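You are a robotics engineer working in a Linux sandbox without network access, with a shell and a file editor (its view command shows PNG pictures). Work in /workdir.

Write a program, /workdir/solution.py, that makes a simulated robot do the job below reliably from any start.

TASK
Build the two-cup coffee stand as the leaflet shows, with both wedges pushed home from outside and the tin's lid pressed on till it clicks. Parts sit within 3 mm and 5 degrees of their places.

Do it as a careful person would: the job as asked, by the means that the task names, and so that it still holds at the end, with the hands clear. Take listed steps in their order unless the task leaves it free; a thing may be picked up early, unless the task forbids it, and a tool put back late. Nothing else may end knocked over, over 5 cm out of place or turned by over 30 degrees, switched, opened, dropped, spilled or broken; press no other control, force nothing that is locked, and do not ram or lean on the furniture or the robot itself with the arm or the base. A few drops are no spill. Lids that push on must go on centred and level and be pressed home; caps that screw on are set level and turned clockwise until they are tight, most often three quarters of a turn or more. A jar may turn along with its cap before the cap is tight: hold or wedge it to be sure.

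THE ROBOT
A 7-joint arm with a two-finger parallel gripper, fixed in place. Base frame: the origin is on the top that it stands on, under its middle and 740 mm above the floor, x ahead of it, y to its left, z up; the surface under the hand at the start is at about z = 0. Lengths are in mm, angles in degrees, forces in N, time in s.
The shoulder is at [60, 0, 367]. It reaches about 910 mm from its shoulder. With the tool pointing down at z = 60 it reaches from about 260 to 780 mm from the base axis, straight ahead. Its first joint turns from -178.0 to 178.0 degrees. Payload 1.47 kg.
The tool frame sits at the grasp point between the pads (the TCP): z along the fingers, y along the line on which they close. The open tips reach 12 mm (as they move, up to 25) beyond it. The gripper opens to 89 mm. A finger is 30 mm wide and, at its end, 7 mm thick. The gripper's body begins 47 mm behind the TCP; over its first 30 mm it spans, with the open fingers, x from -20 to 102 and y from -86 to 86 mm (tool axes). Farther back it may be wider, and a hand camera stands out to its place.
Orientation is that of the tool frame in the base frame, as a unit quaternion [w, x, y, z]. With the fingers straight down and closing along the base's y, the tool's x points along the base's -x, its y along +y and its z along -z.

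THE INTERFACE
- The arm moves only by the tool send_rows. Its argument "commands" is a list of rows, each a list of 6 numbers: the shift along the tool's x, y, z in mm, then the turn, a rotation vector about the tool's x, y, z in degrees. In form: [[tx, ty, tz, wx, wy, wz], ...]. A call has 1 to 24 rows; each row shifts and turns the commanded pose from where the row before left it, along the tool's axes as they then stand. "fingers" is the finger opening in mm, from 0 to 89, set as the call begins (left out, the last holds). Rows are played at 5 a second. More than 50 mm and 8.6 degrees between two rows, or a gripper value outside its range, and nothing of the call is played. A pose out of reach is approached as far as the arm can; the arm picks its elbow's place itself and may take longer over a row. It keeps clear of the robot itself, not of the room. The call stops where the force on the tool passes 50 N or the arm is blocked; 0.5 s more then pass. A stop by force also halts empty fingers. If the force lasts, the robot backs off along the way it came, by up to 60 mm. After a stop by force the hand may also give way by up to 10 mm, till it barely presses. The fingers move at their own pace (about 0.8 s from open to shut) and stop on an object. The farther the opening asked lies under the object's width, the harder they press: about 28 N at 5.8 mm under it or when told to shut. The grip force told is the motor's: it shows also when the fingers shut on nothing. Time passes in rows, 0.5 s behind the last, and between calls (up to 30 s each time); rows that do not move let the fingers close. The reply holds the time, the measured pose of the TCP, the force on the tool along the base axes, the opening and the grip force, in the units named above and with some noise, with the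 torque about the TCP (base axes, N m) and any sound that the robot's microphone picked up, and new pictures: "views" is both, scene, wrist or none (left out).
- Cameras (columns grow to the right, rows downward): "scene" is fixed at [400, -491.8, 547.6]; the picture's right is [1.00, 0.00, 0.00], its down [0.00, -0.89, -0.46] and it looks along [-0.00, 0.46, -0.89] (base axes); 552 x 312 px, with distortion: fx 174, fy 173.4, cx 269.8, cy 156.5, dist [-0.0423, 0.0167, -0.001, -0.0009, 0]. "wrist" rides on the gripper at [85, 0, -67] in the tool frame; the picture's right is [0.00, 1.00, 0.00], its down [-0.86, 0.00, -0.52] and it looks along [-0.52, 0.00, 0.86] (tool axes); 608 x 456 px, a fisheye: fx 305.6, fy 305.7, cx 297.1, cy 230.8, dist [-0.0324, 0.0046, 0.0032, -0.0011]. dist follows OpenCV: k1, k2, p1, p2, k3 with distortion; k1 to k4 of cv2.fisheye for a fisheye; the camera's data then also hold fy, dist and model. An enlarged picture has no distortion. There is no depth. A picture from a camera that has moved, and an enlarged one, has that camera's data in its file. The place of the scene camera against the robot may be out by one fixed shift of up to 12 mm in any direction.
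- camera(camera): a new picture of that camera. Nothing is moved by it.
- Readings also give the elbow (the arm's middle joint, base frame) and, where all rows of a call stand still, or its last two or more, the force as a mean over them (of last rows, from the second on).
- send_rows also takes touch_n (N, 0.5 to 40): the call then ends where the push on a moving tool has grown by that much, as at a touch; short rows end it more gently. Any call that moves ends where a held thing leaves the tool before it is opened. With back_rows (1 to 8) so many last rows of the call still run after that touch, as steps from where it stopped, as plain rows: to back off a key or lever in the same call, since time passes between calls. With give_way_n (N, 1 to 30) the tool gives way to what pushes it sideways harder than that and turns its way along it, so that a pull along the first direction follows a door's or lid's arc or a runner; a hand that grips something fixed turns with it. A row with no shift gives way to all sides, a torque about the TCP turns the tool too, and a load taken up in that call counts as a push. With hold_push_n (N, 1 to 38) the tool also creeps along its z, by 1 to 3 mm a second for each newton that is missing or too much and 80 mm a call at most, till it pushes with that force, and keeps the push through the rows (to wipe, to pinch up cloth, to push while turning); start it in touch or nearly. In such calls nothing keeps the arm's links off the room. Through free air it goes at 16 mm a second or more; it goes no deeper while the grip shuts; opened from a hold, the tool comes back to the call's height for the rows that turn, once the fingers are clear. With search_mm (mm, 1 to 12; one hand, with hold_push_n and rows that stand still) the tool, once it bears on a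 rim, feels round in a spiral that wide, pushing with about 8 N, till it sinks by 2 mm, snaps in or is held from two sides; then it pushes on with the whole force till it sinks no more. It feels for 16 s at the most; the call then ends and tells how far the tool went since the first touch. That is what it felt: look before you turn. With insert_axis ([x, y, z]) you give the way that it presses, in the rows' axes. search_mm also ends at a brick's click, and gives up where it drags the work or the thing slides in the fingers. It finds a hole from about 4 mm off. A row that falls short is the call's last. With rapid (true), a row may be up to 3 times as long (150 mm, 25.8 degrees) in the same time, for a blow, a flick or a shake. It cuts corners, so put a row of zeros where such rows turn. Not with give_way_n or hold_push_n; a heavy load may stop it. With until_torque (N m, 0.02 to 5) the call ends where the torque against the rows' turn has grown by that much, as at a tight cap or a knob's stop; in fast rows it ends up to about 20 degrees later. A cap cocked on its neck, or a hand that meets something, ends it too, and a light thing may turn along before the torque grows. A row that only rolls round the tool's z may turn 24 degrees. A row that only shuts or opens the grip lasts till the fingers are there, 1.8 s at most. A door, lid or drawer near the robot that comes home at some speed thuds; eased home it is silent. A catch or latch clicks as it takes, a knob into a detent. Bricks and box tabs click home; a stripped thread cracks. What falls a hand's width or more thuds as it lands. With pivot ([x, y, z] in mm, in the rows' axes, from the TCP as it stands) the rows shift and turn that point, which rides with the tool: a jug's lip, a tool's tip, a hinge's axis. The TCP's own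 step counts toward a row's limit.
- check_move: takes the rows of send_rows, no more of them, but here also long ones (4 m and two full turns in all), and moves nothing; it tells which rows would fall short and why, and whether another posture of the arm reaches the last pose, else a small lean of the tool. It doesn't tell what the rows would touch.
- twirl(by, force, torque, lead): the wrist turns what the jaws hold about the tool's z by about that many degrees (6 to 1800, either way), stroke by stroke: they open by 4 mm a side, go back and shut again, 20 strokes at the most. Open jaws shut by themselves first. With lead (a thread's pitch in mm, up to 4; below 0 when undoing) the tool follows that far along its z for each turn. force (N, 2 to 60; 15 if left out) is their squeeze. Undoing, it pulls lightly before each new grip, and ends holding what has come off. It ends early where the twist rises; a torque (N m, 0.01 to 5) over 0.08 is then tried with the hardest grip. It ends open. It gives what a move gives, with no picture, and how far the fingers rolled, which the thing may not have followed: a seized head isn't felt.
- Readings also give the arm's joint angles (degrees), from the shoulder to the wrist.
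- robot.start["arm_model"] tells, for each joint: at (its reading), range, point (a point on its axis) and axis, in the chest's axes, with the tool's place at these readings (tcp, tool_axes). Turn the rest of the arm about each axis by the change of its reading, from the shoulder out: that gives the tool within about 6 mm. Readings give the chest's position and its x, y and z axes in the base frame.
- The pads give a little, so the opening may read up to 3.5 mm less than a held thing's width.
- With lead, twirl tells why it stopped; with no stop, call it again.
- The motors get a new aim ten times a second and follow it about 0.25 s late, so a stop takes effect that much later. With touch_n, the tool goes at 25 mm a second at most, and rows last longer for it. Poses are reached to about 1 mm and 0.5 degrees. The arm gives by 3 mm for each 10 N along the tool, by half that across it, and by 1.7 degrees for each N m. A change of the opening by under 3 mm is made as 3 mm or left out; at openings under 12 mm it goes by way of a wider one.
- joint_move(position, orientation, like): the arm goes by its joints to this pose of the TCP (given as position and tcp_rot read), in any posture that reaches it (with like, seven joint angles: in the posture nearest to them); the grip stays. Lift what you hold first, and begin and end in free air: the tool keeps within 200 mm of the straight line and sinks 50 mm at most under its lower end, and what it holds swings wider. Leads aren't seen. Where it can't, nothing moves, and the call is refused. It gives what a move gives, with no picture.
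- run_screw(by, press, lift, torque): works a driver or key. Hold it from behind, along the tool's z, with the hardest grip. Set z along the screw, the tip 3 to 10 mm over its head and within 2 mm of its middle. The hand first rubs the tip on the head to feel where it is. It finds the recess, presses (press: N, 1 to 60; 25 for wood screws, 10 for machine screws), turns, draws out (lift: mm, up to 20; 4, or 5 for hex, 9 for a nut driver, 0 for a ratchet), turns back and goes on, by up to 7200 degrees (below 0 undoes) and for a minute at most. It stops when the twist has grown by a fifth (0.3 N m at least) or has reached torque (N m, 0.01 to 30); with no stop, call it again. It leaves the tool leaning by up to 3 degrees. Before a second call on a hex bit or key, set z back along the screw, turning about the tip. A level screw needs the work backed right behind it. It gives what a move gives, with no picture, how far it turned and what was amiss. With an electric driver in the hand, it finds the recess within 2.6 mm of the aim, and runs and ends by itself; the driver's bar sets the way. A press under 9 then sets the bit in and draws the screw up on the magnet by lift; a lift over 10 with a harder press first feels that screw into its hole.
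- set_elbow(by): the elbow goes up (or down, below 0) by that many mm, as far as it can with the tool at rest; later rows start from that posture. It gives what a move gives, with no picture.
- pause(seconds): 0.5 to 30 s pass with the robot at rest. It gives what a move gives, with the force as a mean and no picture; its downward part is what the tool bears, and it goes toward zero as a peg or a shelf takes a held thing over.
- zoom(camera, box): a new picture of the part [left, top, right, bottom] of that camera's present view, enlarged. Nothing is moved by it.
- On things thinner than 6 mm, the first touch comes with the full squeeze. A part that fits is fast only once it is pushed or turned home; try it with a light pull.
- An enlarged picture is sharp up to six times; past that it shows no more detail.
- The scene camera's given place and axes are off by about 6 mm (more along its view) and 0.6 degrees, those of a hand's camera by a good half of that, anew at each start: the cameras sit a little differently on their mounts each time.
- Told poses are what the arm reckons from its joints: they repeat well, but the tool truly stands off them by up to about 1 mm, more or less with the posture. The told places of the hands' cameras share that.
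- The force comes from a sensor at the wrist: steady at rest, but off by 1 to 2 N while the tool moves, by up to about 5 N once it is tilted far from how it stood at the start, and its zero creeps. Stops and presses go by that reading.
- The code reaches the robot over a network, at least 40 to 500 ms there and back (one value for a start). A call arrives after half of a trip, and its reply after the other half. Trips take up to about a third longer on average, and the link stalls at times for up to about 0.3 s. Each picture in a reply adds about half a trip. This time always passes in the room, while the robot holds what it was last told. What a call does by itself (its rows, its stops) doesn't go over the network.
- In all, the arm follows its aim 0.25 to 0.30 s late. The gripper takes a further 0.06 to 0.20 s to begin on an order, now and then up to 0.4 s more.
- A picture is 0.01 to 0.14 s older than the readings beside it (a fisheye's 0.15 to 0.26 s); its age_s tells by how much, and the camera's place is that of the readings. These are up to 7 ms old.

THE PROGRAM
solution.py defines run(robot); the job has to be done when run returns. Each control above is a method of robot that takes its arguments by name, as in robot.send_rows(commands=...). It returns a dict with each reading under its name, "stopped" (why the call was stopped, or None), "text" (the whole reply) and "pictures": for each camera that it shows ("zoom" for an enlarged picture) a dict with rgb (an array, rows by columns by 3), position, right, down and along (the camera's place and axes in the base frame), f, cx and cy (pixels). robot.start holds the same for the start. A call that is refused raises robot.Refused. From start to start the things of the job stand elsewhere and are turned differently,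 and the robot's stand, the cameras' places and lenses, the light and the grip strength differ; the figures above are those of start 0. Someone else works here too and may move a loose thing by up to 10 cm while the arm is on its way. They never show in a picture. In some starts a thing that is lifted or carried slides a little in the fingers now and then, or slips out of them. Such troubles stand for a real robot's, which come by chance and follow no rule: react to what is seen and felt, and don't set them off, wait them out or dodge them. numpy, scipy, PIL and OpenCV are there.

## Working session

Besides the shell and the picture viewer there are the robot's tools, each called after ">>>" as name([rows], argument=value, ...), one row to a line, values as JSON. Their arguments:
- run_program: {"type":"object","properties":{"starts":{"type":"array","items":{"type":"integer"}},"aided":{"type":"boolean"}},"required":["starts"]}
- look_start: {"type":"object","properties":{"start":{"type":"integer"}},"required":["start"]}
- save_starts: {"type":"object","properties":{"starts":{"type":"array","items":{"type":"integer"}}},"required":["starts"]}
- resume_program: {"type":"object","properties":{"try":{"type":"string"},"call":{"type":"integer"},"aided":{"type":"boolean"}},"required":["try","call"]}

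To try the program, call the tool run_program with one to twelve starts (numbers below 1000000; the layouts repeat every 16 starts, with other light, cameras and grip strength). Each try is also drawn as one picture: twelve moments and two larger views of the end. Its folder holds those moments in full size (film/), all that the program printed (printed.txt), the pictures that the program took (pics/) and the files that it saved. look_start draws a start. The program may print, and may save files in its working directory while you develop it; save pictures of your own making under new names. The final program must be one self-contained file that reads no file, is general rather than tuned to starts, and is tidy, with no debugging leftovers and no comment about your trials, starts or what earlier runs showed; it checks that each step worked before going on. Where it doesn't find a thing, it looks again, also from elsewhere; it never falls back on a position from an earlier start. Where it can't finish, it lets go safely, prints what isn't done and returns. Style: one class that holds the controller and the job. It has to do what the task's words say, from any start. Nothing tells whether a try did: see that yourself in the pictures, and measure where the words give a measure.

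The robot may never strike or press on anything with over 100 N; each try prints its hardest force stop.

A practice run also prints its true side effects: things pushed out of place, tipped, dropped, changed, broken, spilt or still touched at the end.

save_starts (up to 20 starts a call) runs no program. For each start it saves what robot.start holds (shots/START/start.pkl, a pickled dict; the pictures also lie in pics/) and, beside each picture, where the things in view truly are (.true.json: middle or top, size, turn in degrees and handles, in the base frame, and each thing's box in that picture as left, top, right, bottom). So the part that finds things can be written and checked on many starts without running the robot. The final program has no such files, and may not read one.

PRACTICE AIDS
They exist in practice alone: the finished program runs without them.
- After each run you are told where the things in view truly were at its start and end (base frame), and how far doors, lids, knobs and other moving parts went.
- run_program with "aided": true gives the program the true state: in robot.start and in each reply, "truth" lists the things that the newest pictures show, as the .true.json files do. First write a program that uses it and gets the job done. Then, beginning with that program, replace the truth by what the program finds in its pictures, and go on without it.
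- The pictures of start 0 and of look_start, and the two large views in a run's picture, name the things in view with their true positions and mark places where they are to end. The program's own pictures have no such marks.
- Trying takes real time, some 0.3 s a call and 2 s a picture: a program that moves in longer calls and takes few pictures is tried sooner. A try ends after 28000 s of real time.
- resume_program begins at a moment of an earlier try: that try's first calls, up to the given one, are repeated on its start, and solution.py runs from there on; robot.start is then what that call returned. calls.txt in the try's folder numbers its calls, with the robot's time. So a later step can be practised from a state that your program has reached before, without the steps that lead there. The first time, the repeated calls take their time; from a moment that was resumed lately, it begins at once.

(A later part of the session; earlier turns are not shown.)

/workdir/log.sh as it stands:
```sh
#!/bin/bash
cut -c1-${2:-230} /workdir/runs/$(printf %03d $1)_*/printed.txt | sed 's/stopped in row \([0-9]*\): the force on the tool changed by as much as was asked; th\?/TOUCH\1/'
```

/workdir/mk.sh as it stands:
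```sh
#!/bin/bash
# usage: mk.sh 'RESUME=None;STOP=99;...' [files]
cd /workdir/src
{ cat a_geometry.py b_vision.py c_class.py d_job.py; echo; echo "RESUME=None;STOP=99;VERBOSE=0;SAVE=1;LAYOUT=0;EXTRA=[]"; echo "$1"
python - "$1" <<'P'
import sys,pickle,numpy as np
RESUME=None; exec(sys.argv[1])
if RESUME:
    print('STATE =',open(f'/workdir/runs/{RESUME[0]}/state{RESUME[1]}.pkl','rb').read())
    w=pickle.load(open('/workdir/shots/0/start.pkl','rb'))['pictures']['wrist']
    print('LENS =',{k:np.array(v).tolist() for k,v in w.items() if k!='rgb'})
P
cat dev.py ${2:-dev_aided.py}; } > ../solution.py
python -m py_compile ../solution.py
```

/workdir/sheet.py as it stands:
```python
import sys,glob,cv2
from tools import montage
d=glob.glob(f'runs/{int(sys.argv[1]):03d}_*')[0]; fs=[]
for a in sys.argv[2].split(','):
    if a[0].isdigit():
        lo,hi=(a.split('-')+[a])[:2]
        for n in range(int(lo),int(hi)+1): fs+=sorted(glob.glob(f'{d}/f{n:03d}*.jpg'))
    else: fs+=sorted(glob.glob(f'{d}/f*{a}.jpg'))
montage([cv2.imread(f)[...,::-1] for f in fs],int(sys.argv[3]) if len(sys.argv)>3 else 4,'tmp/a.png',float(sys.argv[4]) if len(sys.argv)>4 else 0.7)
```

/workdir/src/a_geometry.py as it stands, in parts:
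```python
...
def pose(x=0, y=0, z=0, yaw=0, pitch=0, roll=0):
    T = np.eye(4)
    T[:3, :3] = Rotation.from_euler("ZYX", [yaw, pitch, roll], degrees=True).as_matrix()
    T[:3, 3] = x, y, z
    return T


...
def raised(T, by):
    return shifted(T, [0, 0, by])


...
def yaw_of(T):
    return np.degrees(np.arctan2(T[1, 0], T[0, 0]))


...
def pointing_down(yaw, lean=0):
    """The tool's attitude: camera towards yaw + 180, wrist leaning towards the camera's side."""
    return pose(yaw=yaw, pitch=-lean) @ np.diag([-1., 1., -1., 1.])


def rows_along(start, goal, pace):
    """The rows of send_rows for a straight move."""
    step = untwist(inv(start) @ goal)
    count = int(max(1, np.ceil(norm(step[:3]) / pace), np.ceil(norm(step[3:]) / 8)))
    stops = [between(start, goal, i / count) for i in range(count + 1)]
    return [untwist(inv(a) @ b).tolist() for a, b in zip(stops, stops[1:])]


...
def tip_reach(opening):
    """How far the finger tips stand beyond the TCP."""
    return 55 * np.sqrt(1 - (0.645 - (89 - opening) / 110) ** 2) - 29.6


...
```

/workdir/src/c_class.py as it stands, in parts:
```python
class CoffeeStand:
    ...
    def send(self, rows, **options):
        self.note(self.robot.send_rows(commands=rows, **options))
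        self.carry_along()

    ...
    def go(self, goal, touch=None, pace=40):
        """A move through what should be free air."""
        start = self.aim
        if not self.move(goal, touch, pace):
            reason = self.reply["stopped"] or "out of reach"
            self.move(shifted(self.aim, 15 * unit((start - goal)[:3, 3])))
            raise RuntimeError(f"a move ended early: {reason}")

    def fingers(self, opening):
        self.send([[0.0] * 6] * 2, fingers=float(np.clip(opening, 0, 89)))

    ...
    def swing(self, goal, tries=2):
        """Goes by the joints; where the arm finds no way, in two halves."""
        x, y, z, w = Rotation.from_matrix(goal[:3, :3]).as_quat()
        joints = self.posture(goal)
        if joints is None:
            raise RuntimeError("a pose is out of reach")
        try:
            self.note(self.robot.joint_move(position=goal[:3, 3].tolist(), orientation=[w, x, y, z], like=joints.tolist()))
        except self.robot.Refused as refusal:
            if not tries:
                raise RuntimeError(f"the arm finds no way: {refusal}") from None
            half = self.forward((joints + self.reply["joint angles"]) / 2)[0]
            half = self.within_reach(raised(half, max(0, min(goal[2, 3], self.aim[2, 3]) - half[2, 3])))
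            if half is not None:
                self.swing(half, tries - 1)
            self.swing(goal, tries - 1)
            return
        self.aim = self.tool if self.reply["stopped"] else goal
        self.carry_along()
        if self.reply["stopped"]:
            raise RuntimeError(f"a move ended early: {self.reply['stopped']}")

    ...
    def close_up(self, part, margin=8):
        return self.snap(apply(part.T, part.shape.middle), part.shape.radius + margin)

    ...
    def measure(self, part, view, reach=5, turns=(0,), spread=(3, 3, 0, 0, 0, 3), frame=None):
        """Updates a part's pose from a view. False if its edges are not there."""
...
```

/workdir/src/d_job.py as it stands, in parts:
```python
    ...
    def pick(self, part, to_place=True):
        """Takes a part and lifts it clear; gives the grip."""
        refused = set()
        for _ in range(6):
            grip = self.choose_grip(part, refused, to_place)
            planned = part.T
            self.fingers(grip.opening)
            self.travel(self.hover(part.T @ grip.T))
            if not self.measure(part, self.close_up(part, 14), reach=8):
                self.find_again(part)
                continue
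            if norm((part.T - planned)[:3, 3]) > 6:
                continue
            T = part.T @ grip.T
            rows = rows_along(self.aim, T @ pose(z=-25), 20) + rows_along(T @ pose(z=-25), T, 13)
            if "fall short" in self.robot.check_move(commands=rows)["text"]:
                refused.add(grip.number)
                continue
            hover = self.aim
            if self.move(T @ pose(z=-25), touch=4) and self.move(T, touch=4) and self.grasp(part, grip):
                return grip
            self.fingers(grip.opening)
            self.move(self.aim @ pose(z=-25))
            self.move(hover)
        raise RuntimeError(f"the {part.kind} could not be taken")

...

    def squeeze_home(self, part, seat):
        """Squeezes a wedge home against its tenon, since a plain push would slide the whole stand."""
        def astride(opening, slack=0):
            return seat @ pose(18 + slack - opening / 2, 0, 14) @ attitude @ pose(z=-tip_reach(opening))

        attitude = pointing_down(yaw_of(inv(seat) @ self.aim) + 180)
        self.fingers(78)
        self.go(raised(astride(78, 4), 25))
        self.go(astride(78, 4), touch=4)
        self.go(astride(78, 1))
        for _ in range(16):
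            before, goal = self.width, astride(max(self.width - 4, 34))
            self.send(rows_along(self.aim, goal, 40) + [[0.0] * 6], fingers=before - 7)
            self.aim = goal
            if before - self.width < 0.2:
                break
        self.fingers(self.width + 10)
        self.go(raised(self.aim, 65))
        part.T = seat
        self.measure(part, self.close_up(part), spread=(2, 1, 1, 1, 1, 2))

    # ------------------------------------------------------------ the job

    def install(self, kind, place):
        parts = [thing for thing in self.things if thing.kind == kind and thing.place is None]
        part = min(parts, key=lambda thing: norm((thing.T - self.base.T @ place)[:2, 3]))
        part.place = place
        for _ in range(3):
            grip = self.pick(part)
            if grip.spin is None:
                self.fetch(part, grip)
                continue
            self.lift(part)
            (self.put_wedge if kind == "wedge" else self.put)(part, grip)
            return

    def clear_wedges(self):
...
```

```bash
cd /workdir && ./log.sh 23 | sed 's/ q\[[^]]*\]//' | grep -v "send_ {} p\|joint {}" | head -150
```

```text
   #424 t607.2 send_ {'fingers': 59.7} p[296.1, -215.8, 296.3] F[-0.2, -0.3, 0.0] w59.7/0.0  
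== 12 wedge: call 424 t 607.2 cpu 0
 grip wedge #1 lean 0 yaw -131 spin 0 room 16.0
   #425 t608.8 send_ {'fingers': 30.0} p[296.1, -215.8, 296.3] F[-0.3, -0.2, -0.1] w29.6/0.1  
 v92 wedge ok 0.99 at [ 320.24 -499.89   -0.25  -41.29   -0.2     0.  ] d [-0.12  0.81  0.   -0.   -0.   -0.52] (0.1s)
   #430 t616.8 send_ {'touch_n': 4} p[314.4, -494.2, 64.5] F[0.1, -0.2, 0.1] w29.6/0.1  
   #431 t618.8 send_ {'touch_n': 4} p[314.0, -495.0, 39.8] F[0.0, -0.2, 0.4] w29.6/0.0  
 v93 wedge ok 0.97 at [ 320.16 -499.87   -0.25  -41.17   -0.2     0.  ] d [-0.07 -0.04  0.    0.    0.    0.12] (0.0s)
   #433 t620.5 send_ {'fingers': 0.0} p[313.9, -494.9, 39.8] F[0.0, -0.2, 0.4] w16.0/27.9  
 v94 held wedge ok 0.95 at [327.78 -60.2  253.79 -90.01  -0.18   0.17] d [-0.51  0.25  0.03  0.03 -0.05 -0.  ] (0.1s)
   #440 t632.0 send_ {'touch_n': 4} p[327.8, -52.4, 256.0] F[0.0, -0.1, 0.0] w16.0/28.0  
 v95 upright ok 0.88 at [ 336.76 -115.09   27.22    0.11    0.26   -0.06] d [ 0.17  0.12  0.   -0.   -0.    0.01] (0.0s)
 v96 held wedge ok 0.94 at [328.03 -60.51 215.98 -89.98  -0.2    0.11] d [ 0.3  -0.29 -0.   -0.02 -0.04 -0.06] (0.1s)
   #443 t634.1 send_ {'touch_n': 4} p[328.4, -54.7, 244.4] F[0.0, -0.1, 0.2] w16.0/27.6  
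   #444 t636.6 send_ {'touch_n': 3} p[328.3, -74.3, 244.8] F[-0.3, 0.5, 0.9] w16.0/27.7  
   #445 t637.9 send_ {'fingers': 23.0} p[328.5, -74.3, 243.6] F[0.0, 0.4, 0.3] w23.2/0.4  
   #447 t640.7 send_ {'fingers': 30.0} p[328.9, -74.1, 269.2] F[0.1, -0.2, -0.1] w30.0/0.0  
 v97 wedge ok 1.00 at [327.13 -75.96 202.8  -90.07  -0.15  -0.62] d [-5.97 -1.24  0.07 -0.36 -0.1  -0.18] (0.1s)
   #450 t644.1 send_ {'fingers': 78.0} p[328.8, -74.1, 323.7] F[0.1, -0.3, -0.1] w78.5/0.0  
   #452 t647.3 send_ {'touch_n': 4} p[328.2, -89.2, 233.2] F[0.3, -0.2, 0.3] w78.5/0.0  
   #454 t649.5 send_ {'fingers': 71.5} p[328.4, -87.3, 234.2] F[0.0, -0.4, 0.3] w71.6/0.5  
   #455 t650.6 send_ {'fingers': 64.6} p[328.4, -90.5, 236.2] F[0.1, -0.5, 0.0] w64.4/0.2  
   #456 t651.7 send_ {'fingers': 57.400000000000006} p[328.4, -93.7, 237.9] F[0.5, 0.6, -1.8] w60.0/6.8  
   #457 t652.8 send_ {'fingers': 53.0} p[328.3, -95.8, 238.9] F[0.1, 0.3, -0.5] w55.7/7.4  
   #458 t653.9 send_ {'fingers': 48.7} p[328.1, -98.0, 239.5] F[0.2, 0.2, -0.5] w51.1/7.2  
   #459 t655.0 send_ {'fingers': 44.1} p[328.4, -100.4, 240.1] F[0.2, 0.4, 0.1] w46.7/7.3  
   #460 t656.2 send_ {'fingers': 39.7} p[328.3, -102.5, 240.6] F[0.2, 0.2, -1.1] w42.4/7.3  
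   #461 t657.9 send_ {'fingers': 35.4} p[328.3, -104.6, 240.8] F[0.1, 0.1, -0.2] w39.5/10.9  
   #462 t659.6 send_ {'fingers': 32.5} p[328.2, -106.3, 241.5] F[0.3, 0.5, -1.7] w37.2/12.3  
   #463 t665.5 send_ {'fingers': 30.200000000000003} p[328.4, -107.2, 241.4] F[0.1, 0.6, -1.6] w35.1/14.6  
   #464 t671.4 send_ {'fingers': 28.1} p[328.4, -107.2, 241.5] F[0.2, 0.2, -2.0] w34.0/15.0  
   #465 t677.3 send_ {'fingers': 27.0} p[328.5, -107.3, 241.2] F[0.7, -0.6, -0.8] w33.6/25.9  
   #466 t678.4 send_ {'fingers': 26.6} p[328.4, -107.3, 241.2] F[0.5, -0.5, -0.8] w33.6/26.7  
   #467 t679.7 send_ {'fingers': 43.6} p[328.6, -107.5, 241.8] F[0.3, -0.2, 0.1] w43.5/0.0  
 v98 wedge ok 0.98 at [ 327.74 -105.44  202.38  -89.53    0.63   -0.29] d [-0.5  -0.68 -0.37 -0.03  0.68  0.37] (0.1s)
   #470 t682.5 send_ {'fingers': 43.5} p[328.3, -107.1, 306.8] F[-0.2, -0.2, 0.0] w43.5/0.0  
== 13 wedge: call 470 t 682.5 cpu 1
 grip wedge #0 lean 0 yaw -173 spin 0 room 25.0
   #471 t684.0 send_ {'fingers': 30.0} p[328.4, -107.1, 306.7] F[-0.1, -0.2, 0.1] w29.6/0.0  
 v99 wedge ok 0.99 at [ 120.71 -559.85    0.29   97.44   -0.01   -0.18] d [ 0.27 -0.63 -0.    0.   -0.    0.65] (0.1s)
   #476 t692.0 send_ {'touch_n': 4} p[121.7, -568.1, 65.6] F[0.0, -0.3, 0.1] w29.6/0.0  
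   #477 t693.9 send_ {'touch_n': 4} p[121.9, -567.8, 40.2] F[0.0, 0.0, 0.1] w29.6/0.1  
 v100 wedge ok 0.92 at [ 121.2  -560.14    0.29   97.18   -0.01   -0.18] d [-0.35 -0.44 -0.   -0.    0.   -0.26] (0.0s)
   #479 t695.7 send_ {'fingers': 0.0} p[121.9, -567.7, 40.3] F[-0.1, -0.1, 0.3] w16.0/28.0  
 v101 held wedge ok 0.97 at [ 327.71 -370.03  253.09   89.89   -0.02   -0.05] d [-0.21  0.1   0.16  0.01  0.07  0.13] (0.1s)
   #486 t706.0 send_ {'touch_n': 4} p[328.2, -378.8, 255.8] F[0.0, -0.1, 0.1] w16.0/27.7  
 v102 upright ok 0.78 at [ 335.8  -315.13   27.     -0.08    0.7     0.04] d [ 0.39 -0.07  0.   -0.    0.    0.01] (0.0s)
 v103 held wedge ok 0.99 at [ 328.   -370.6   215.53   89.82    0.01    0.22] d [-0.08  0.16  0.04 -0.03  0.06  0.15] (0.1s)
   #489 t708.0 send_ {'touch_n': 4} p[329.7, -375.4, 244.4] F[0.0, -0.2, -0.2] w16.0/27.9  
   #490 t710.5 send_ {'touch_n': 3} p[329.4, -356.6, 244.8] F[-0.2, -0.8, 1.2] w16.0/28.7  
   #491 t711.8 send_ {'fingers': 23.0} p[329.4, -356.7, 244.6] F[0.1, -0.8, 0.0] w23.2/0.0  
   #493 t714.7 send_ {'fingers': 30.0} p[329.4, -356.6, 268.6] F[0.1, -0.4, 0.2] w30.0/0.1  
 v104 wedge ok 0.98 at [ 327.57 -353.63  202.74   89.23    0.24    0.55] d [-5.41  1.23  0.15 -0.14  0.27 -0.69] (0.1s)
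   #496 t718.0 send_ {'fingers': 78.0} p[329.8, -356.6, 323.8] F[-0.1, -0.1, -0.1] w77.5/0.0  
   #498 t721.2 send_ {'touch_n': 4} p[329.1, -341.4, 232.9] F[0.1, 0.0, 0.1] w77.5/0.1  
   #500 t723.5 send_ {'fingers': 70.5} p[329.3, -343.2, 234.4] F[0.3, 0.3, -0.1] w70.9/0.0  
   #501 t724.6 send_ {'fingers': 63.900000000000006} p[329.1, -339.7, 236.3] F[-0.1, 0.3, -0.3] w63.6/0.4  
   #502 t725.7 send_ {'fingers': 56.6} p[328.8, -336.5, 237.6] F[-0.1, -0.7, -1.5] w59.7/7.4  
   #503 t726.8 send_ {'fingers': 52.7} p[328.9, -334.5, 238.7] F[-0.2, -0.7, -0.6] w55.3/7.3  
   #504 t727.9 send_ {'fingers': 48.3} p[329.0, -332.6, 239.5] F[-0.5, -0.6, -0.4] w50.4/7.0  
   #505 t729.0 send_ {'fingers': 43.4} p[329.2, -330.2, 240.0] F[-1.3, -2.5, -0.3] w49.2/16.9  
   #506 t735.0 send_ {'fingers': 42.2} p[328.9, -330.2, 241.0] F[-1.1, -2.8, 1.1] w48.8/17.3  
   #507 t736.0 send_ {'fingers': 41.8} p[328.9, -330.2, 241.0] F[-1.1, -2.7, 1.1] w48.8/17.1  
   #508 t737.7 send_ {'fingers': 58.8} p[329.2, -328.7, 240.6] F[-0.3, -0.3, 0.0] w58.3/0.0  
 v105 wedge MISS 0.38 at [ 328.76 -323.32  202.54   89.7     0.15    0.72] d [ 0.91  0.08 -0.05  0.02  0.19 -0.22] (0.1s)
   #511 t740.5 send_ {'fingers': 58.3} p[329.0, -328.8, 305.3] F[-0.2, -0.2, 0.1] w58.3/0.0  
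== 14 crest: call 511 t 740.5 cpu 2
 grip crest #0 lean 0 yaw 90 spin 0 room 24.1
   #512 t742.0 send_ {'fingers': 24.0} p[329.0, -328.9, 305.3] F[-0.3, -0.1, 0.1] w23.6/0.0  
 v106 crest ok 1.00 at [445.29  54.4   24.5    0.06  -0.     0.  ] d [ 0.29 -0.6   0.    0.   -0.    0.06] (0.1s)
   #517 t751.3 send_ {'touch_n': 4} p[445.0, 54.6, 96.7] F[-0.4, -0.1, -0.1] w23.6/0.0  
   #518 t753.3 send_ {'touch_n': 4} p[445.3, 54.1, 71.8] F[-0.1, -0.1, 0.3] w23.6/0.1  
 v107 crest ok 1.00 at [444.85  54.27  24.5    0.21  -0.    -0.  ] d [-0.44 -0.13 -0.   -0.   -0.    0.14] (0.0s)
   #520 t755.1 send_ {'fingers': 0.0} p[445.1, 54.1, 71.8] F[-0.2, -0.1, 0.3] w6.1/26.7  
 v108 held crest ok 1.00 at [ 351.52 -215.59  260.9     0.08    0.01    0.59] d [ 0.57 -0.7  -0.08 -0.01  0.13  0.59] (0.1s)
   #527 t767.2 send_ {'touch_n': 4} p[350.9, -215.1, 275.9] F[-0.2, -0.1, 0.1] w6.1/27.5  
 v109 board ok 0.94 at [ 312.2  -215.01  187.89    0.15    0.21    0.01] d [-0.35  0.72 -0.    0.   -0.   -0.01] (0.0s)
 v110 held crest ok 1.00 at [ 351.08 -215.23  229.41    0.15    0.04    0.81] d [ 0.01 -0.11  0.27 -0.03 -0.07  0.71] (0.1s)
   #530 t769.1 send_ {'touch_n': 6} p[351.2, -214.3, 269.1] F[-0.2, -0.1, 0.1] w6.1/27.3  
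   #531 t770.3 send_ {'touch_n': 6} p[350.4, -214.5, 266.0] F[-0.1, -0.2, -0.1] w6.1/27.2  
   #532 t771.4 send_ {'touch_n': 6} p[350.4, -214.4, 263.8] F[-0.2, 0.1, -0.1] w6.1/26.3  
   #533 t772.5 send_ {'touch_n': 6} p[350.3, -214.3, 261.9] F[-0.1, -0.1, 0.1] w6.1/27.6  
   #534 t775.1 send_ {'touch_n': 4} p[351.0, -214.8, 250.6] F[-0.5, -0.1, 0.8] w6.1/26.9 TOUCH9 
  before press [0.08 0.14 0.81 0.18 0.12 0.25] (15,) {}
   #535 t777.3 send_ {'touch_n': 15} p[350.9, -214.7, 249.5] F[-0.1, 0.0, 0.5] w6.1/27.5 TOUCH8 
  after press [ 0.17  0.44 -0.29  0.26 -0.12  0.49]
   #536 t779.0 send_ {'fingers': 13.0} p[350.5, -214.6, 249.4] F[-0.1, -0.3, 0.1] w12.7/0.2  
   #538 t782.0 send_ {'fingers': 24.0} p[350.8, -213.8, 274.8] F[-0.1, -0.2, 0.0] w23.9/0.0  
 v111 crest ok 1.00 at [ 350.58 -214.11  202.2     0.06    0.01    0.03] d [-0.17  0.81  0.45  0.03 -0.2  -0.09] (0.1s)
   #541 t784.8 send_ {'fingers': 23.9} p[350.8, -212.8, 329.7] F[-0.3, -0.1, 0.0] w23.9/0.0  
== 15 collar: call 541 t 784.8 cpu 3
 grip collar #1 lean 0 yaw 52 spin 180 room 25.0
   #542 t786.8 send_ {'fingers': 76.0} p[350.8, -212.8, 329.6] F[-0.1, -0.1, 0.0] w76.0/0.1  
 v112 collar ok 0.99 at [ 173.85 -677.69    0.     37.03   -0.      0.  ] d [-0.54 -0.46  0.    0.   -0.    0.03] (0.1s)
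   #547 t795.4 send_ {'touch_n': 4} p[174.5, -677.5, 60.1] F[-0.2, -0.1, 0.1] w76.0/0.1  
   #548 t797.3 send_ {'touch_n': 4} p[174.4, -677.5, 34.8] F[-0.2, 0.0, 0.2] w76.0/0.2  
 v113 collar ok 1.00 at [ 173.92 -677.65    0.     37.03   -0.      0.  ] d [ 0.08 -0.01  0.    0.   -0.    0.  ] (0.0s)
   #550 t799.6 send_ {'fingers': 0.0} p[174.4, -677.6, 34.9] F[-0.4, 0.0, 0.3] w58.0/27.8  
 v114 held collar ok 0.99 at [ 297.61 -170.24  249.12  179.9    -0.     -0.04] d [ 0.61 -0.82  0.19  0.03 -0.    0.23] (0.1s)
   #557 t811.2 send_ {'touch_n': 4} p[296.2, -171.0, 251.8] F[-0.2, 0.0, -0.4] w58.0/27.4  
 v115 board ok 1.00 at [ 313.24 -214.69  187.89    0.13    0.21    0.01] d [ 1.04  0.32  0.    0.   -0.   -0.02] (0.0s)
 v116 held collar ok 0.99 at [ 296.7  -170.62  217.32  179.9     0.03   -0.07] d [-0.43  0.4   0.03  0.03 -0.   -0.04] (0.1s)
   #560 t813.1 send_ {'touch_n': 6} p[297.7, -170.4, 245.6] F[-0.2, 0.0, -0.2] w58.0/27.9  
   #561 t814.2 send_ {'touch_n': 6} p[296.9, -170.6, 242.1] F[-0.3, 0.0, -0.5] w58.0/27.4  
   #562 t815.4 send_ {'touch_n': 6} p[296.7, -169.4, 241.2] F[-0.2, -0.2, -0.5] w58.0/27.7  
   #563 t816.5 send_ {'touch_n': 6} p[297.1, -170.9, 238.4] F[-0.2, -0.1, -0.4] w58.0/27.5  
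   #564 t819.2 send_ {'touch_n': 4} p[297.8, -169.6, 224.6] F[-0.5, 0.1, 0.6] w58.0/27.8 TOUCH10 
  before press [  1.24   1.29  -1.18 179.93   0.03  -0.07] (15,) {}
   #565 t821.1 send_ {'touch_n': 15} p[297.9, -170.1, 224.5] F[-0.3, -0.2, 0.4] w58.0/27.5 TOUCH6 
  after press [  1.35   0.72  -1.28 179.7    0.05   0.04]
   #566 t822.4 send_ {'fingers': 67.0} p[297.9, -170.0, 224.4] F[-0.2, -0.1, 0.1] w67.3/0.1  
   #568 t825.2 send_ {'fingers': 76.0} p[297.8, -169.4, 249.9] F[-0.1, -0.1, 0.1] w76.4/0.1  
 v117 collar ok 1.00 at [ 298.09 -170.11  190.39 -179.84   -0.31    0.09] d [-0.44  0.38  0.44  0.1  -0.09  0.03] (0.1s)
   #571 t828.0 send_ {'fingers': 76.4} p[297.5, -169.6, 304.4] F[-0.1, 0.0, 0.2] w76.4/0.0  
== 16 collar: call 571 t 828.0 cpu 4
 grip collar #136 lean -32 yaw 147 spin None room 14.0
   #572 t830.3 send_ {'fingers': 76.0} p[297.5, -169.6, 304.4] F[-0.3, -0.1, 0.0] w76.4/0.2  
 v118 collar ok 1.00 at [ 360.05 -717.49    0.     26.99   -0.     -0.  ] d [ 1.16 -0.02  0.   -0.   -0.   -0.01] (0.1s)
   #578 t839.9 send_ {'touch_n': 4} p[339.3, -704.2, 51.4] F[-0.3, -0.2, 0.1] w76.4/0.0  
   #579 t841.8 send_ {'touch_n': 4} p[350.4, -711.5, 30.1] F[-0.4, -0.2, 0.1] w76.4/0.1  
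 v119 collar ok 0.99 at [ 359.7  -717.63    0.     26.99    0.      0.  ] d [-0.38  0.04  0.    0.    0.    0.  ] (0.0s)
   #581 t844.1 send_ {'fingers': 0.0} p[350.4, -711.4, 30.0] F[-0.4, 0.0, 0.4] w60.0/27.7  
 spot [ 300.   -560.      0.     26.99    0.      0.  ] 1.2
 v120 held collar ok 1.00 at [ 262.63 -535.44   73.02   26.9    -0.03    0.09] d [ 0.9  -1.1   0.17  0.01 -0.01  0.16] (0.1s)
   #588 t857.9 send_ {'touch_n': 4} p[279.4, -546.8, 49.5] F[0.1, -0.1, -0.4] w60.0/27.3  
   #589 t859.7 send_ {'touch_n': 4} p[290.4, -554.3, 32.3] F[-0.1, -0.2, -0.4] w60.0/27.7  
   #590 t861.1 send_ {'touch_n': 3} p[290.4, -554.9, 30.0] F[-0.2, -0.2, 0.5] w60.0/27.8 TOUCH4 
   #591 t862.4 send_ {'fingers': 67.0} p[290.4, -554.9, 30.0] F[-0.1, -0.3, 0.2] w67.3/0.1  
   #593 t865.2 send_ {'fingers': 76.0} p[279.2, -547.5, 50.6] F[0.0, -0.1, 0.1] w76.0/0.1  
 grip collar #2 lean 0 yaw 57 spin 150 room 18.7
   #595 t868.1 send_ {'fingers': 76.0} p[254.8, -531.3, 97.3] F[-0.1, -0.1, 0.0] w76.0/0.0  
 v121 collar ok 0.76 at [ 299.72 -561.11    0.     26.88   -0.      0.  ] d [-0.36 -0.01  0.    0.   -0.   -0.02] (0.1s)
   #601 t879.2 send_ {'touch_n': 4} p[300.0, -561.8, 59.9] F[0.1, -0.1, 0.2] w76.0/0.0  
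   #602 t881.1 send_ {'touch_n': 4} p[300.1, -561.2, 34.9] F[-0.2, -0.1, 0.2] w76.0/0.0  
 v122 collar ok 0.83 at [ 299.43 -561.32    0.     26.88   -0.      0.  ] d [-0.36 -0.06  0.   -0.   -0.   -0.  ] (0.0s)
   #604 t883.5 send_ {'fingers': 0.0} p[300.1, -561.1, 35.1] F[-0.2, -0.2, 0.4] w60.0/27.4  
 v123 held collar ok 0.99 at [ 297.4  -260.36  249.15  149.9    -0.17    0.01] d [ 0.59 -1.05 -0.01 -0.03 -0.    0.21] (0.1s)
   #611 t895.1 send_ {'touch_n': 4} p[296.2, -260.8, 251.3] F[-0.2, -0.1, -0.3] w60.0/28.3  
 v124 board ok 1.00 at [ 313.36 -214.57  187.89    0.15    0.21    0.01] d [ 0.13  0.13  0.   -0.    0.    0.02] (0.0s)
 v125 held collar ok 0.99 at [ 297.3  -260.3   217.39  149.91   -0.15    0.01] d [-0.   -0.14  0.46 -0.   -0.01 -0.02] (0.1s)
   #614 t897.0 send_ {'touch_n': 6} p[297.4, -259.8, 244.5] F[0.1, -0.1, -0.3] w60.0/27.5  
   #615 t898.0 send_ {'touch_n': 6} p[296.4, -260.2, 241.7] F[-0.1, 0.0, -0.4] w60.0/27.3  
   #616 t899.1 send_ {'touch_n': 6} p[296.5, -260.2, 239.6] F[-0.1, -0.1, -0.3] w60.0/27.5  
   #617 t900.3 send_ {'touch_n': 6} p[297.4, -260.2, 237.9] F[-0.3, -0.3, -0.2] w60.0/27.4  
   #618 t903.1 send_ {'touch_n': 4} p[297.6, -260.8, 225.0] F[-0.8, 0.3, 0.9] w60.0/27.4 TOUCH10 
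  before press [  1.69   0.14  -0.22 149.94  -0.1    0.11] (15,) {}
   #619 t905.4 send_ {'touch_n': 15} p[298.0, -261.1, 223.4] F[-0.6, 0.7, 1.0] w60.0/28.0 TOUCH8 
  after press [  2.09  -0.1   -1.81 149.94  -0.15   0.01]
   #620 t906.7 send_ {'fingers': 67.0} p[298.1, -260.5, 223.5] F[0.0, -0.3, 0.2] w67.3/0.1  
   #622 t909.5 send_ {'fingers': 76.0} p[297.4, -260.6, 248.5] F[-0.2, 0.0, -0.1] w76.0/0.0  
```

```bash
cd /workdir && python sheet.py 23 97,98,104,105,111,117,126,127 4 0.75; ./log.sh 23 | grep "=="
```

```text
== 12 wedge: call 424 t 607.2 cpu 0
== 13 wedge: call 470 t 682.5 cpu 1
== 14 crest: call 511 t 740.5 cpu 2
== 15 collar: call 541 t 784.8 cpu 3
== 16 collar: call 571 t 828.0 cpu 4
== 17 sock: call 625 t 912.3 cpu 8
    (self.put_wedge if kind == "wedge" else self.put)(part, grip)
```

View /workdir/tmp/a.png

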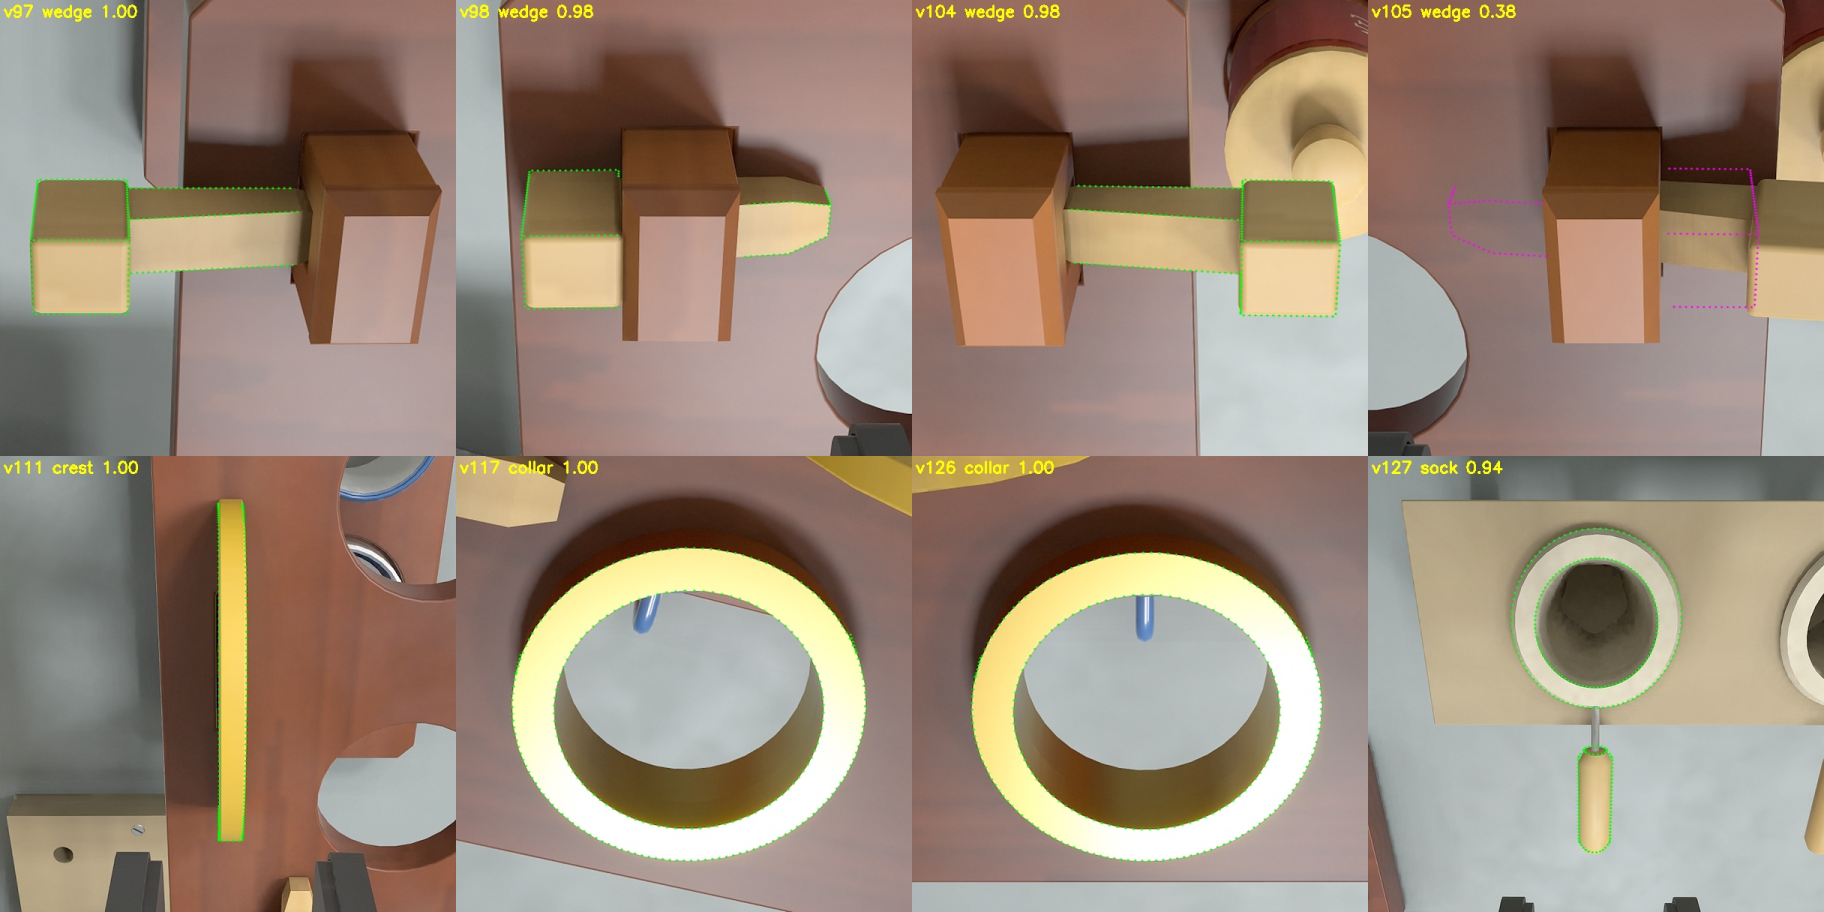

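```bash
cd /workdir && python - <<'E'
s=open('src/d_job.py').read()
i=s.index("    def squeeze_home"); j=s.index("    # ------------------------------------------------------------ the job")
s=s[:i]+'''    def squeeze_home(self, part, seat):
        """Squeezes a wedge home against its tenon, since a plain push would slide the whole stand.

        At first the hand leans, so that the outer finger pushes low and the wedge's tip does not dive.
        """
        def astride(opening, lean, slack=0):
            sine, cosine = np.sin(np.radians(lean)), np.cos(np.radians(lean))
            height = 4 if lean else 14
            outer_tip = pose(18 + slack - (opening - (23.5 - height) * sine) / cosine, 0, height, pitch=-lean)
            return seat @ outer_tip @ pose(opening / 2) @ attitude @ pose(z=-tip_reach(opening))

        def squeeze(lean, till):
            for _ in range(12):
                before, goal = self.width, astride(max(self.width - 4, 34), lean)
                self.send(rows_along(self.aim, goal, 40) + [[0.0] * 6], fingers=before - (7 if lean else 9))
                self.aim = goal
                if self.width < till or before - self.width < 0.5:
                    return

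        attitude = pointing_down(yaw_of(inv(seat) @ self.aim) + 180)
        self.fingers(80)
        self.go(raised(astride(80, 11, 4), 30))
        self.go(astride(80, 11, 4), touch=4)
        self.go(astride(80, 11, 1))
        squeeze(11, 49)
        self.fingers(self.width + 6)
        self.go(astride(self.width, 0, 2))
        squeeze(0, 35)
        self.fingers(0)
        print("SQ", self.width, self.reply["finger_force"])
        self.fingers(self.width + 10)
        self.go(raised(self.aim, 65))
        part.T = seat
        self.measure(part, self.close_up(part), spread=(2, 1, 1, 1, 1, 2))

'''+s[j:]
open('src/d_job.py','w').write(s)
s=open('src/c_class.py').read()
s=s.replace('''        except self.robot.Refused as refusal:
            if not tries:
                raise RuntimeError(f"the arm finds no way: {refusal}") from None
''','''        except self.robot.Refused as refusal:
            if norm((goal - self.aim)[:3, 3]) < 250 and self.feasible(rows_along(self.aim, goal, 150)):
                self.go(goal, pace=30)
                return
            if not tries:
                raise RuntimeError(f"the arm finds no way: {refusal}") from None
''')
s=s.replace('''    def fingers(self, opening):''','''    def feasible(self, rows):
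        return "fall short" not in self.robot.check_move(commands=rows)["text"]

    def fingers(self, opening):''')
open('src/c_class.py','w').write(s)
s=open('src/d_job.py').read()
s=s.replace('''if "fall short" in self.robot.check_move(commands=rows)["text"]:''','''if not self.feasible(rows):''')
open('src/d_job.py','w').write(s)
E
./mk.sh 'STOP=99;RESUME=("016_start0",423);VERBOSE=1'
```

```text
(no output)
```

>>> resume_program(try="016_start0", call=423)

```text
start 0: the program ran to its end; ended at 1066 s after 285 calls; force stops 0; side effects: none; picture: runs/024_start0/film.png
truly, at the start (base frame, mm): drip dish middle [319.0, -499.0, 8.0], turned -92.0 degrees; enamel cup middle [89.0, -437.0, 29.0], turned -98.0 degrees; stand upright middle [440.0, 195.0, 116.0], turned -90.0 degrees; locking wedge middle [166.0, -117.0, 12.0], turned -71.0 degrees; brass collar middle [174.0, -677.0, 11.0], turned -53.0 degrees; flannel coffee sock middle [433.0, -542.0, 72.0], turned -90.0 degrees; drip dish middle [320.0, -595.0, 8.0], turned -90.0 degrees; enamel cup middle [221.0, -531.0, 29.0], turned -107.0 degrees; stand upright middle [440.0, 130.0, 116.0], turned -90.0 degrees; locking wedge middle [204.0, -253.0, 12.0], turned 97.0 degrees; brass collar middle [359.0, -718.0, 11.0], turned -63.0 degrees; flannel coffee sock middle [433.0, -628.0, 72.0], turned -90.0 degrees; name rail middle [375.0, 95.0, 36.0], turned -90.0 degrees; stand top board middle [226.0, 75.0, 7.0], turned -103.0 degrees; painted crest middle [445.0, 55.0, 42.0], turned -90.0 degrees; wooden coffee scoop middle [448.0, -17.0, 62.0], turned -90.0 degrees
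truly, at the end (base frame, mm): enamel cup middle [287.0, -171.0, 57.0], turned -90.0 degrees; stand upright middle [337.0, -115.0, 120.0], turned -90.0 degrees; locking wedge middle [328.0, -116.0, 215.0], turned -90.0 degrees; brass collar middle [297.0, -171.0, 200.0], turned 90.0 degrees; flannel coffee sock middle [271.0, -171.0, 173.0], turned -90.0 degrees; drip dish middle [298.0, -261.0, 32.0], turned -91.0 degrees; stand upright middle [337.0, -315.0, 120.0], turned -90.0 degrees; locking wedge middle [328.0, -314.0, 215.0], turned 90.0 degrees; brass collar middle [296.0, -260.0, 200.0], turned 56.0 degrees; flannel coffee sock middle [270.0, -262.0, 173.0], turned -90.0 degrees; name rail middle [353.0, -215.0, 164.0], turned -90.0 degrees; stand top board middle [312.0, -215.0, 195.0], turned -90.0 degrees; painted crest middle [351.0, -216.0, 220.0], turned -90.0 degrees; wooden coffee scoop middle [357.0, -377.0, 66.0], turned -90.0 degrees; small coffee tin middle [290.0, -377.0, 51.0], turned -61.0 degrees; coffee tin lid middle [290.0, -377.0, 90.0], turned 0.0 degrees
ing moved [ 228. -260.  372.] [-74. -42.   0. 149.  26.  67. -83.]
   #691 t1042.4 send_ {} p[228.1, -260.9, 372.1] F[0.0, 0.1, -0.1] w11.6/27.8 q[-85, -42, 9, 148, 32, 71, -89]  
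 v135 held sock ok 0.96 at [ 297.04 -260.57  349.4     0.23    0.56    0.07] d [ 0.68 -0.6   0.03  0.03 -0.03  0.31] (0.1s)
   #693 t1045.0 send_ {'touch_n': 4} p[228.2, -260.5, 340.1] F[-0.1, -0.1, 0.0] w11.6/27.6 q[-84, -41, 9, 153, 34, 66, -91]  
 v136 collar MISS 0.00 at [ 297.02 -261.22  190.62  150.18   -0.27    0.19] d [ 0. -0.  0.  0.  0.  0.] (0.0s)
 v137 held sock ok 0.97 at [ 296.98 -259.85  317.74    0.38    0.32    0.1 ] d [-0.28 -0.15  0.16  0.09 -0.12  0.24] (0.1s)
   #696 t1046.8 send_ {'touch_n': 6} p[228.0, -261.5, 334.9] F[0.0, -0.1, -0.1] w11.6/27.8 q[-84, -41, 9, 154, 35, 65, -91]  
   #697 t1047.9 send_ {'touch_n': 6} p[227.9, -261.8, 331.8] F[0.0, -0.1, 0.0] w11.6/28.3 q[-84, -41, 9, 154, 35, 64, -92]  
   #698 t1049.0 send_ {'touch_n': 6} p[229.2, -260.7, 329.7] F[-0.1, -0.1, 0.0] w11.6/27.7 q[-84, -41, 9, 155, 35, 64, -92]  
   #699 t1050.1 send_ {'touch_n': 6} p[227.8, -261.6, 327.6] F[0.0, 0.0, -0.1] w11.6/28.1 q[-84, -40, 9, 155, 35, 63, -92]  
   #700 t1055.6 send_ {'touch_n': 4} p[228.4, -261.2, 244.9] F[-0.1, 0.0, -0.1] w11.6/27.9 q[-81, -32, 11, 163, 42, 48, -100]  
   #701 t1057.3 send_ {'touch_n': 4} p[228.0, -261.6, 232.3] F[-0.4, 0.1, 2.9] w11.6/27.8 q[-81, -29, 12, 164, 45, 45, -103]  
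  before press [ 0.09 -1.29 -1.37 -0.23 -0.51 -0.11] (4,) {}
   #702 t1058.8 send_ {'touch_n': 4} p[227.9, -261.7, 232.4] F[0.0, 0.0, 0.8] w11.6/27.9 q[-81, -29, 12, 164, 45, 45, -103] stopped in row 4: the force on the tool changed by as much as was asked; th 
  after press [-0.01 -1.07 -1.27  0.02 -0.51 -0.05]
   #703 t1060.1 send_ {'fingers': 19.0} p[228.0, -261.2, 232.0] F[-0.1, -0.1, 0.1] w18.4/0.0 q[-81, -30, 12, 164, 45, 45, -102]  
   #704 t1061.6 send_ {} p[216.5, -260.9, 254.6] F[0.0, -0.2, -0.3] w18.4/0.1 q[-83, -34, 10, 163, 40, 51, -100]  
   #705 t1063.1 send_ {'fingers': 30.0} p[216.6, -260.9, 254.6] F[0.1, -0.1, -0.3] w29.6/0.0 q[-83, -34, 10, 163, 40, 51, -100]  
   #706 t1064.4 send_ {} p[193.2, -261.1, 304.4] F[0.1, 0.0, 0.0] w29.6/0.2 q[-87, -41, 6, 158, 34, 63, -98]  
 v138 sock ok 0.99 at [ 297.37 -261.56  211.09   -0.17    0.35    0.02] d [ 0.24 -0.35 -0.53  0.02  0.35 -0.15] (0.1s)
   #708 t1065.9 send_ {'fingers': 29.6} p[193.3, -261.0, 304.2] F[0.0, -0.1, 0.0] w29.6/0.0 q[-87, -41, 6, 158, 34, 63, -98]  
== end: call 708 t 1065.9 cpu 9
```

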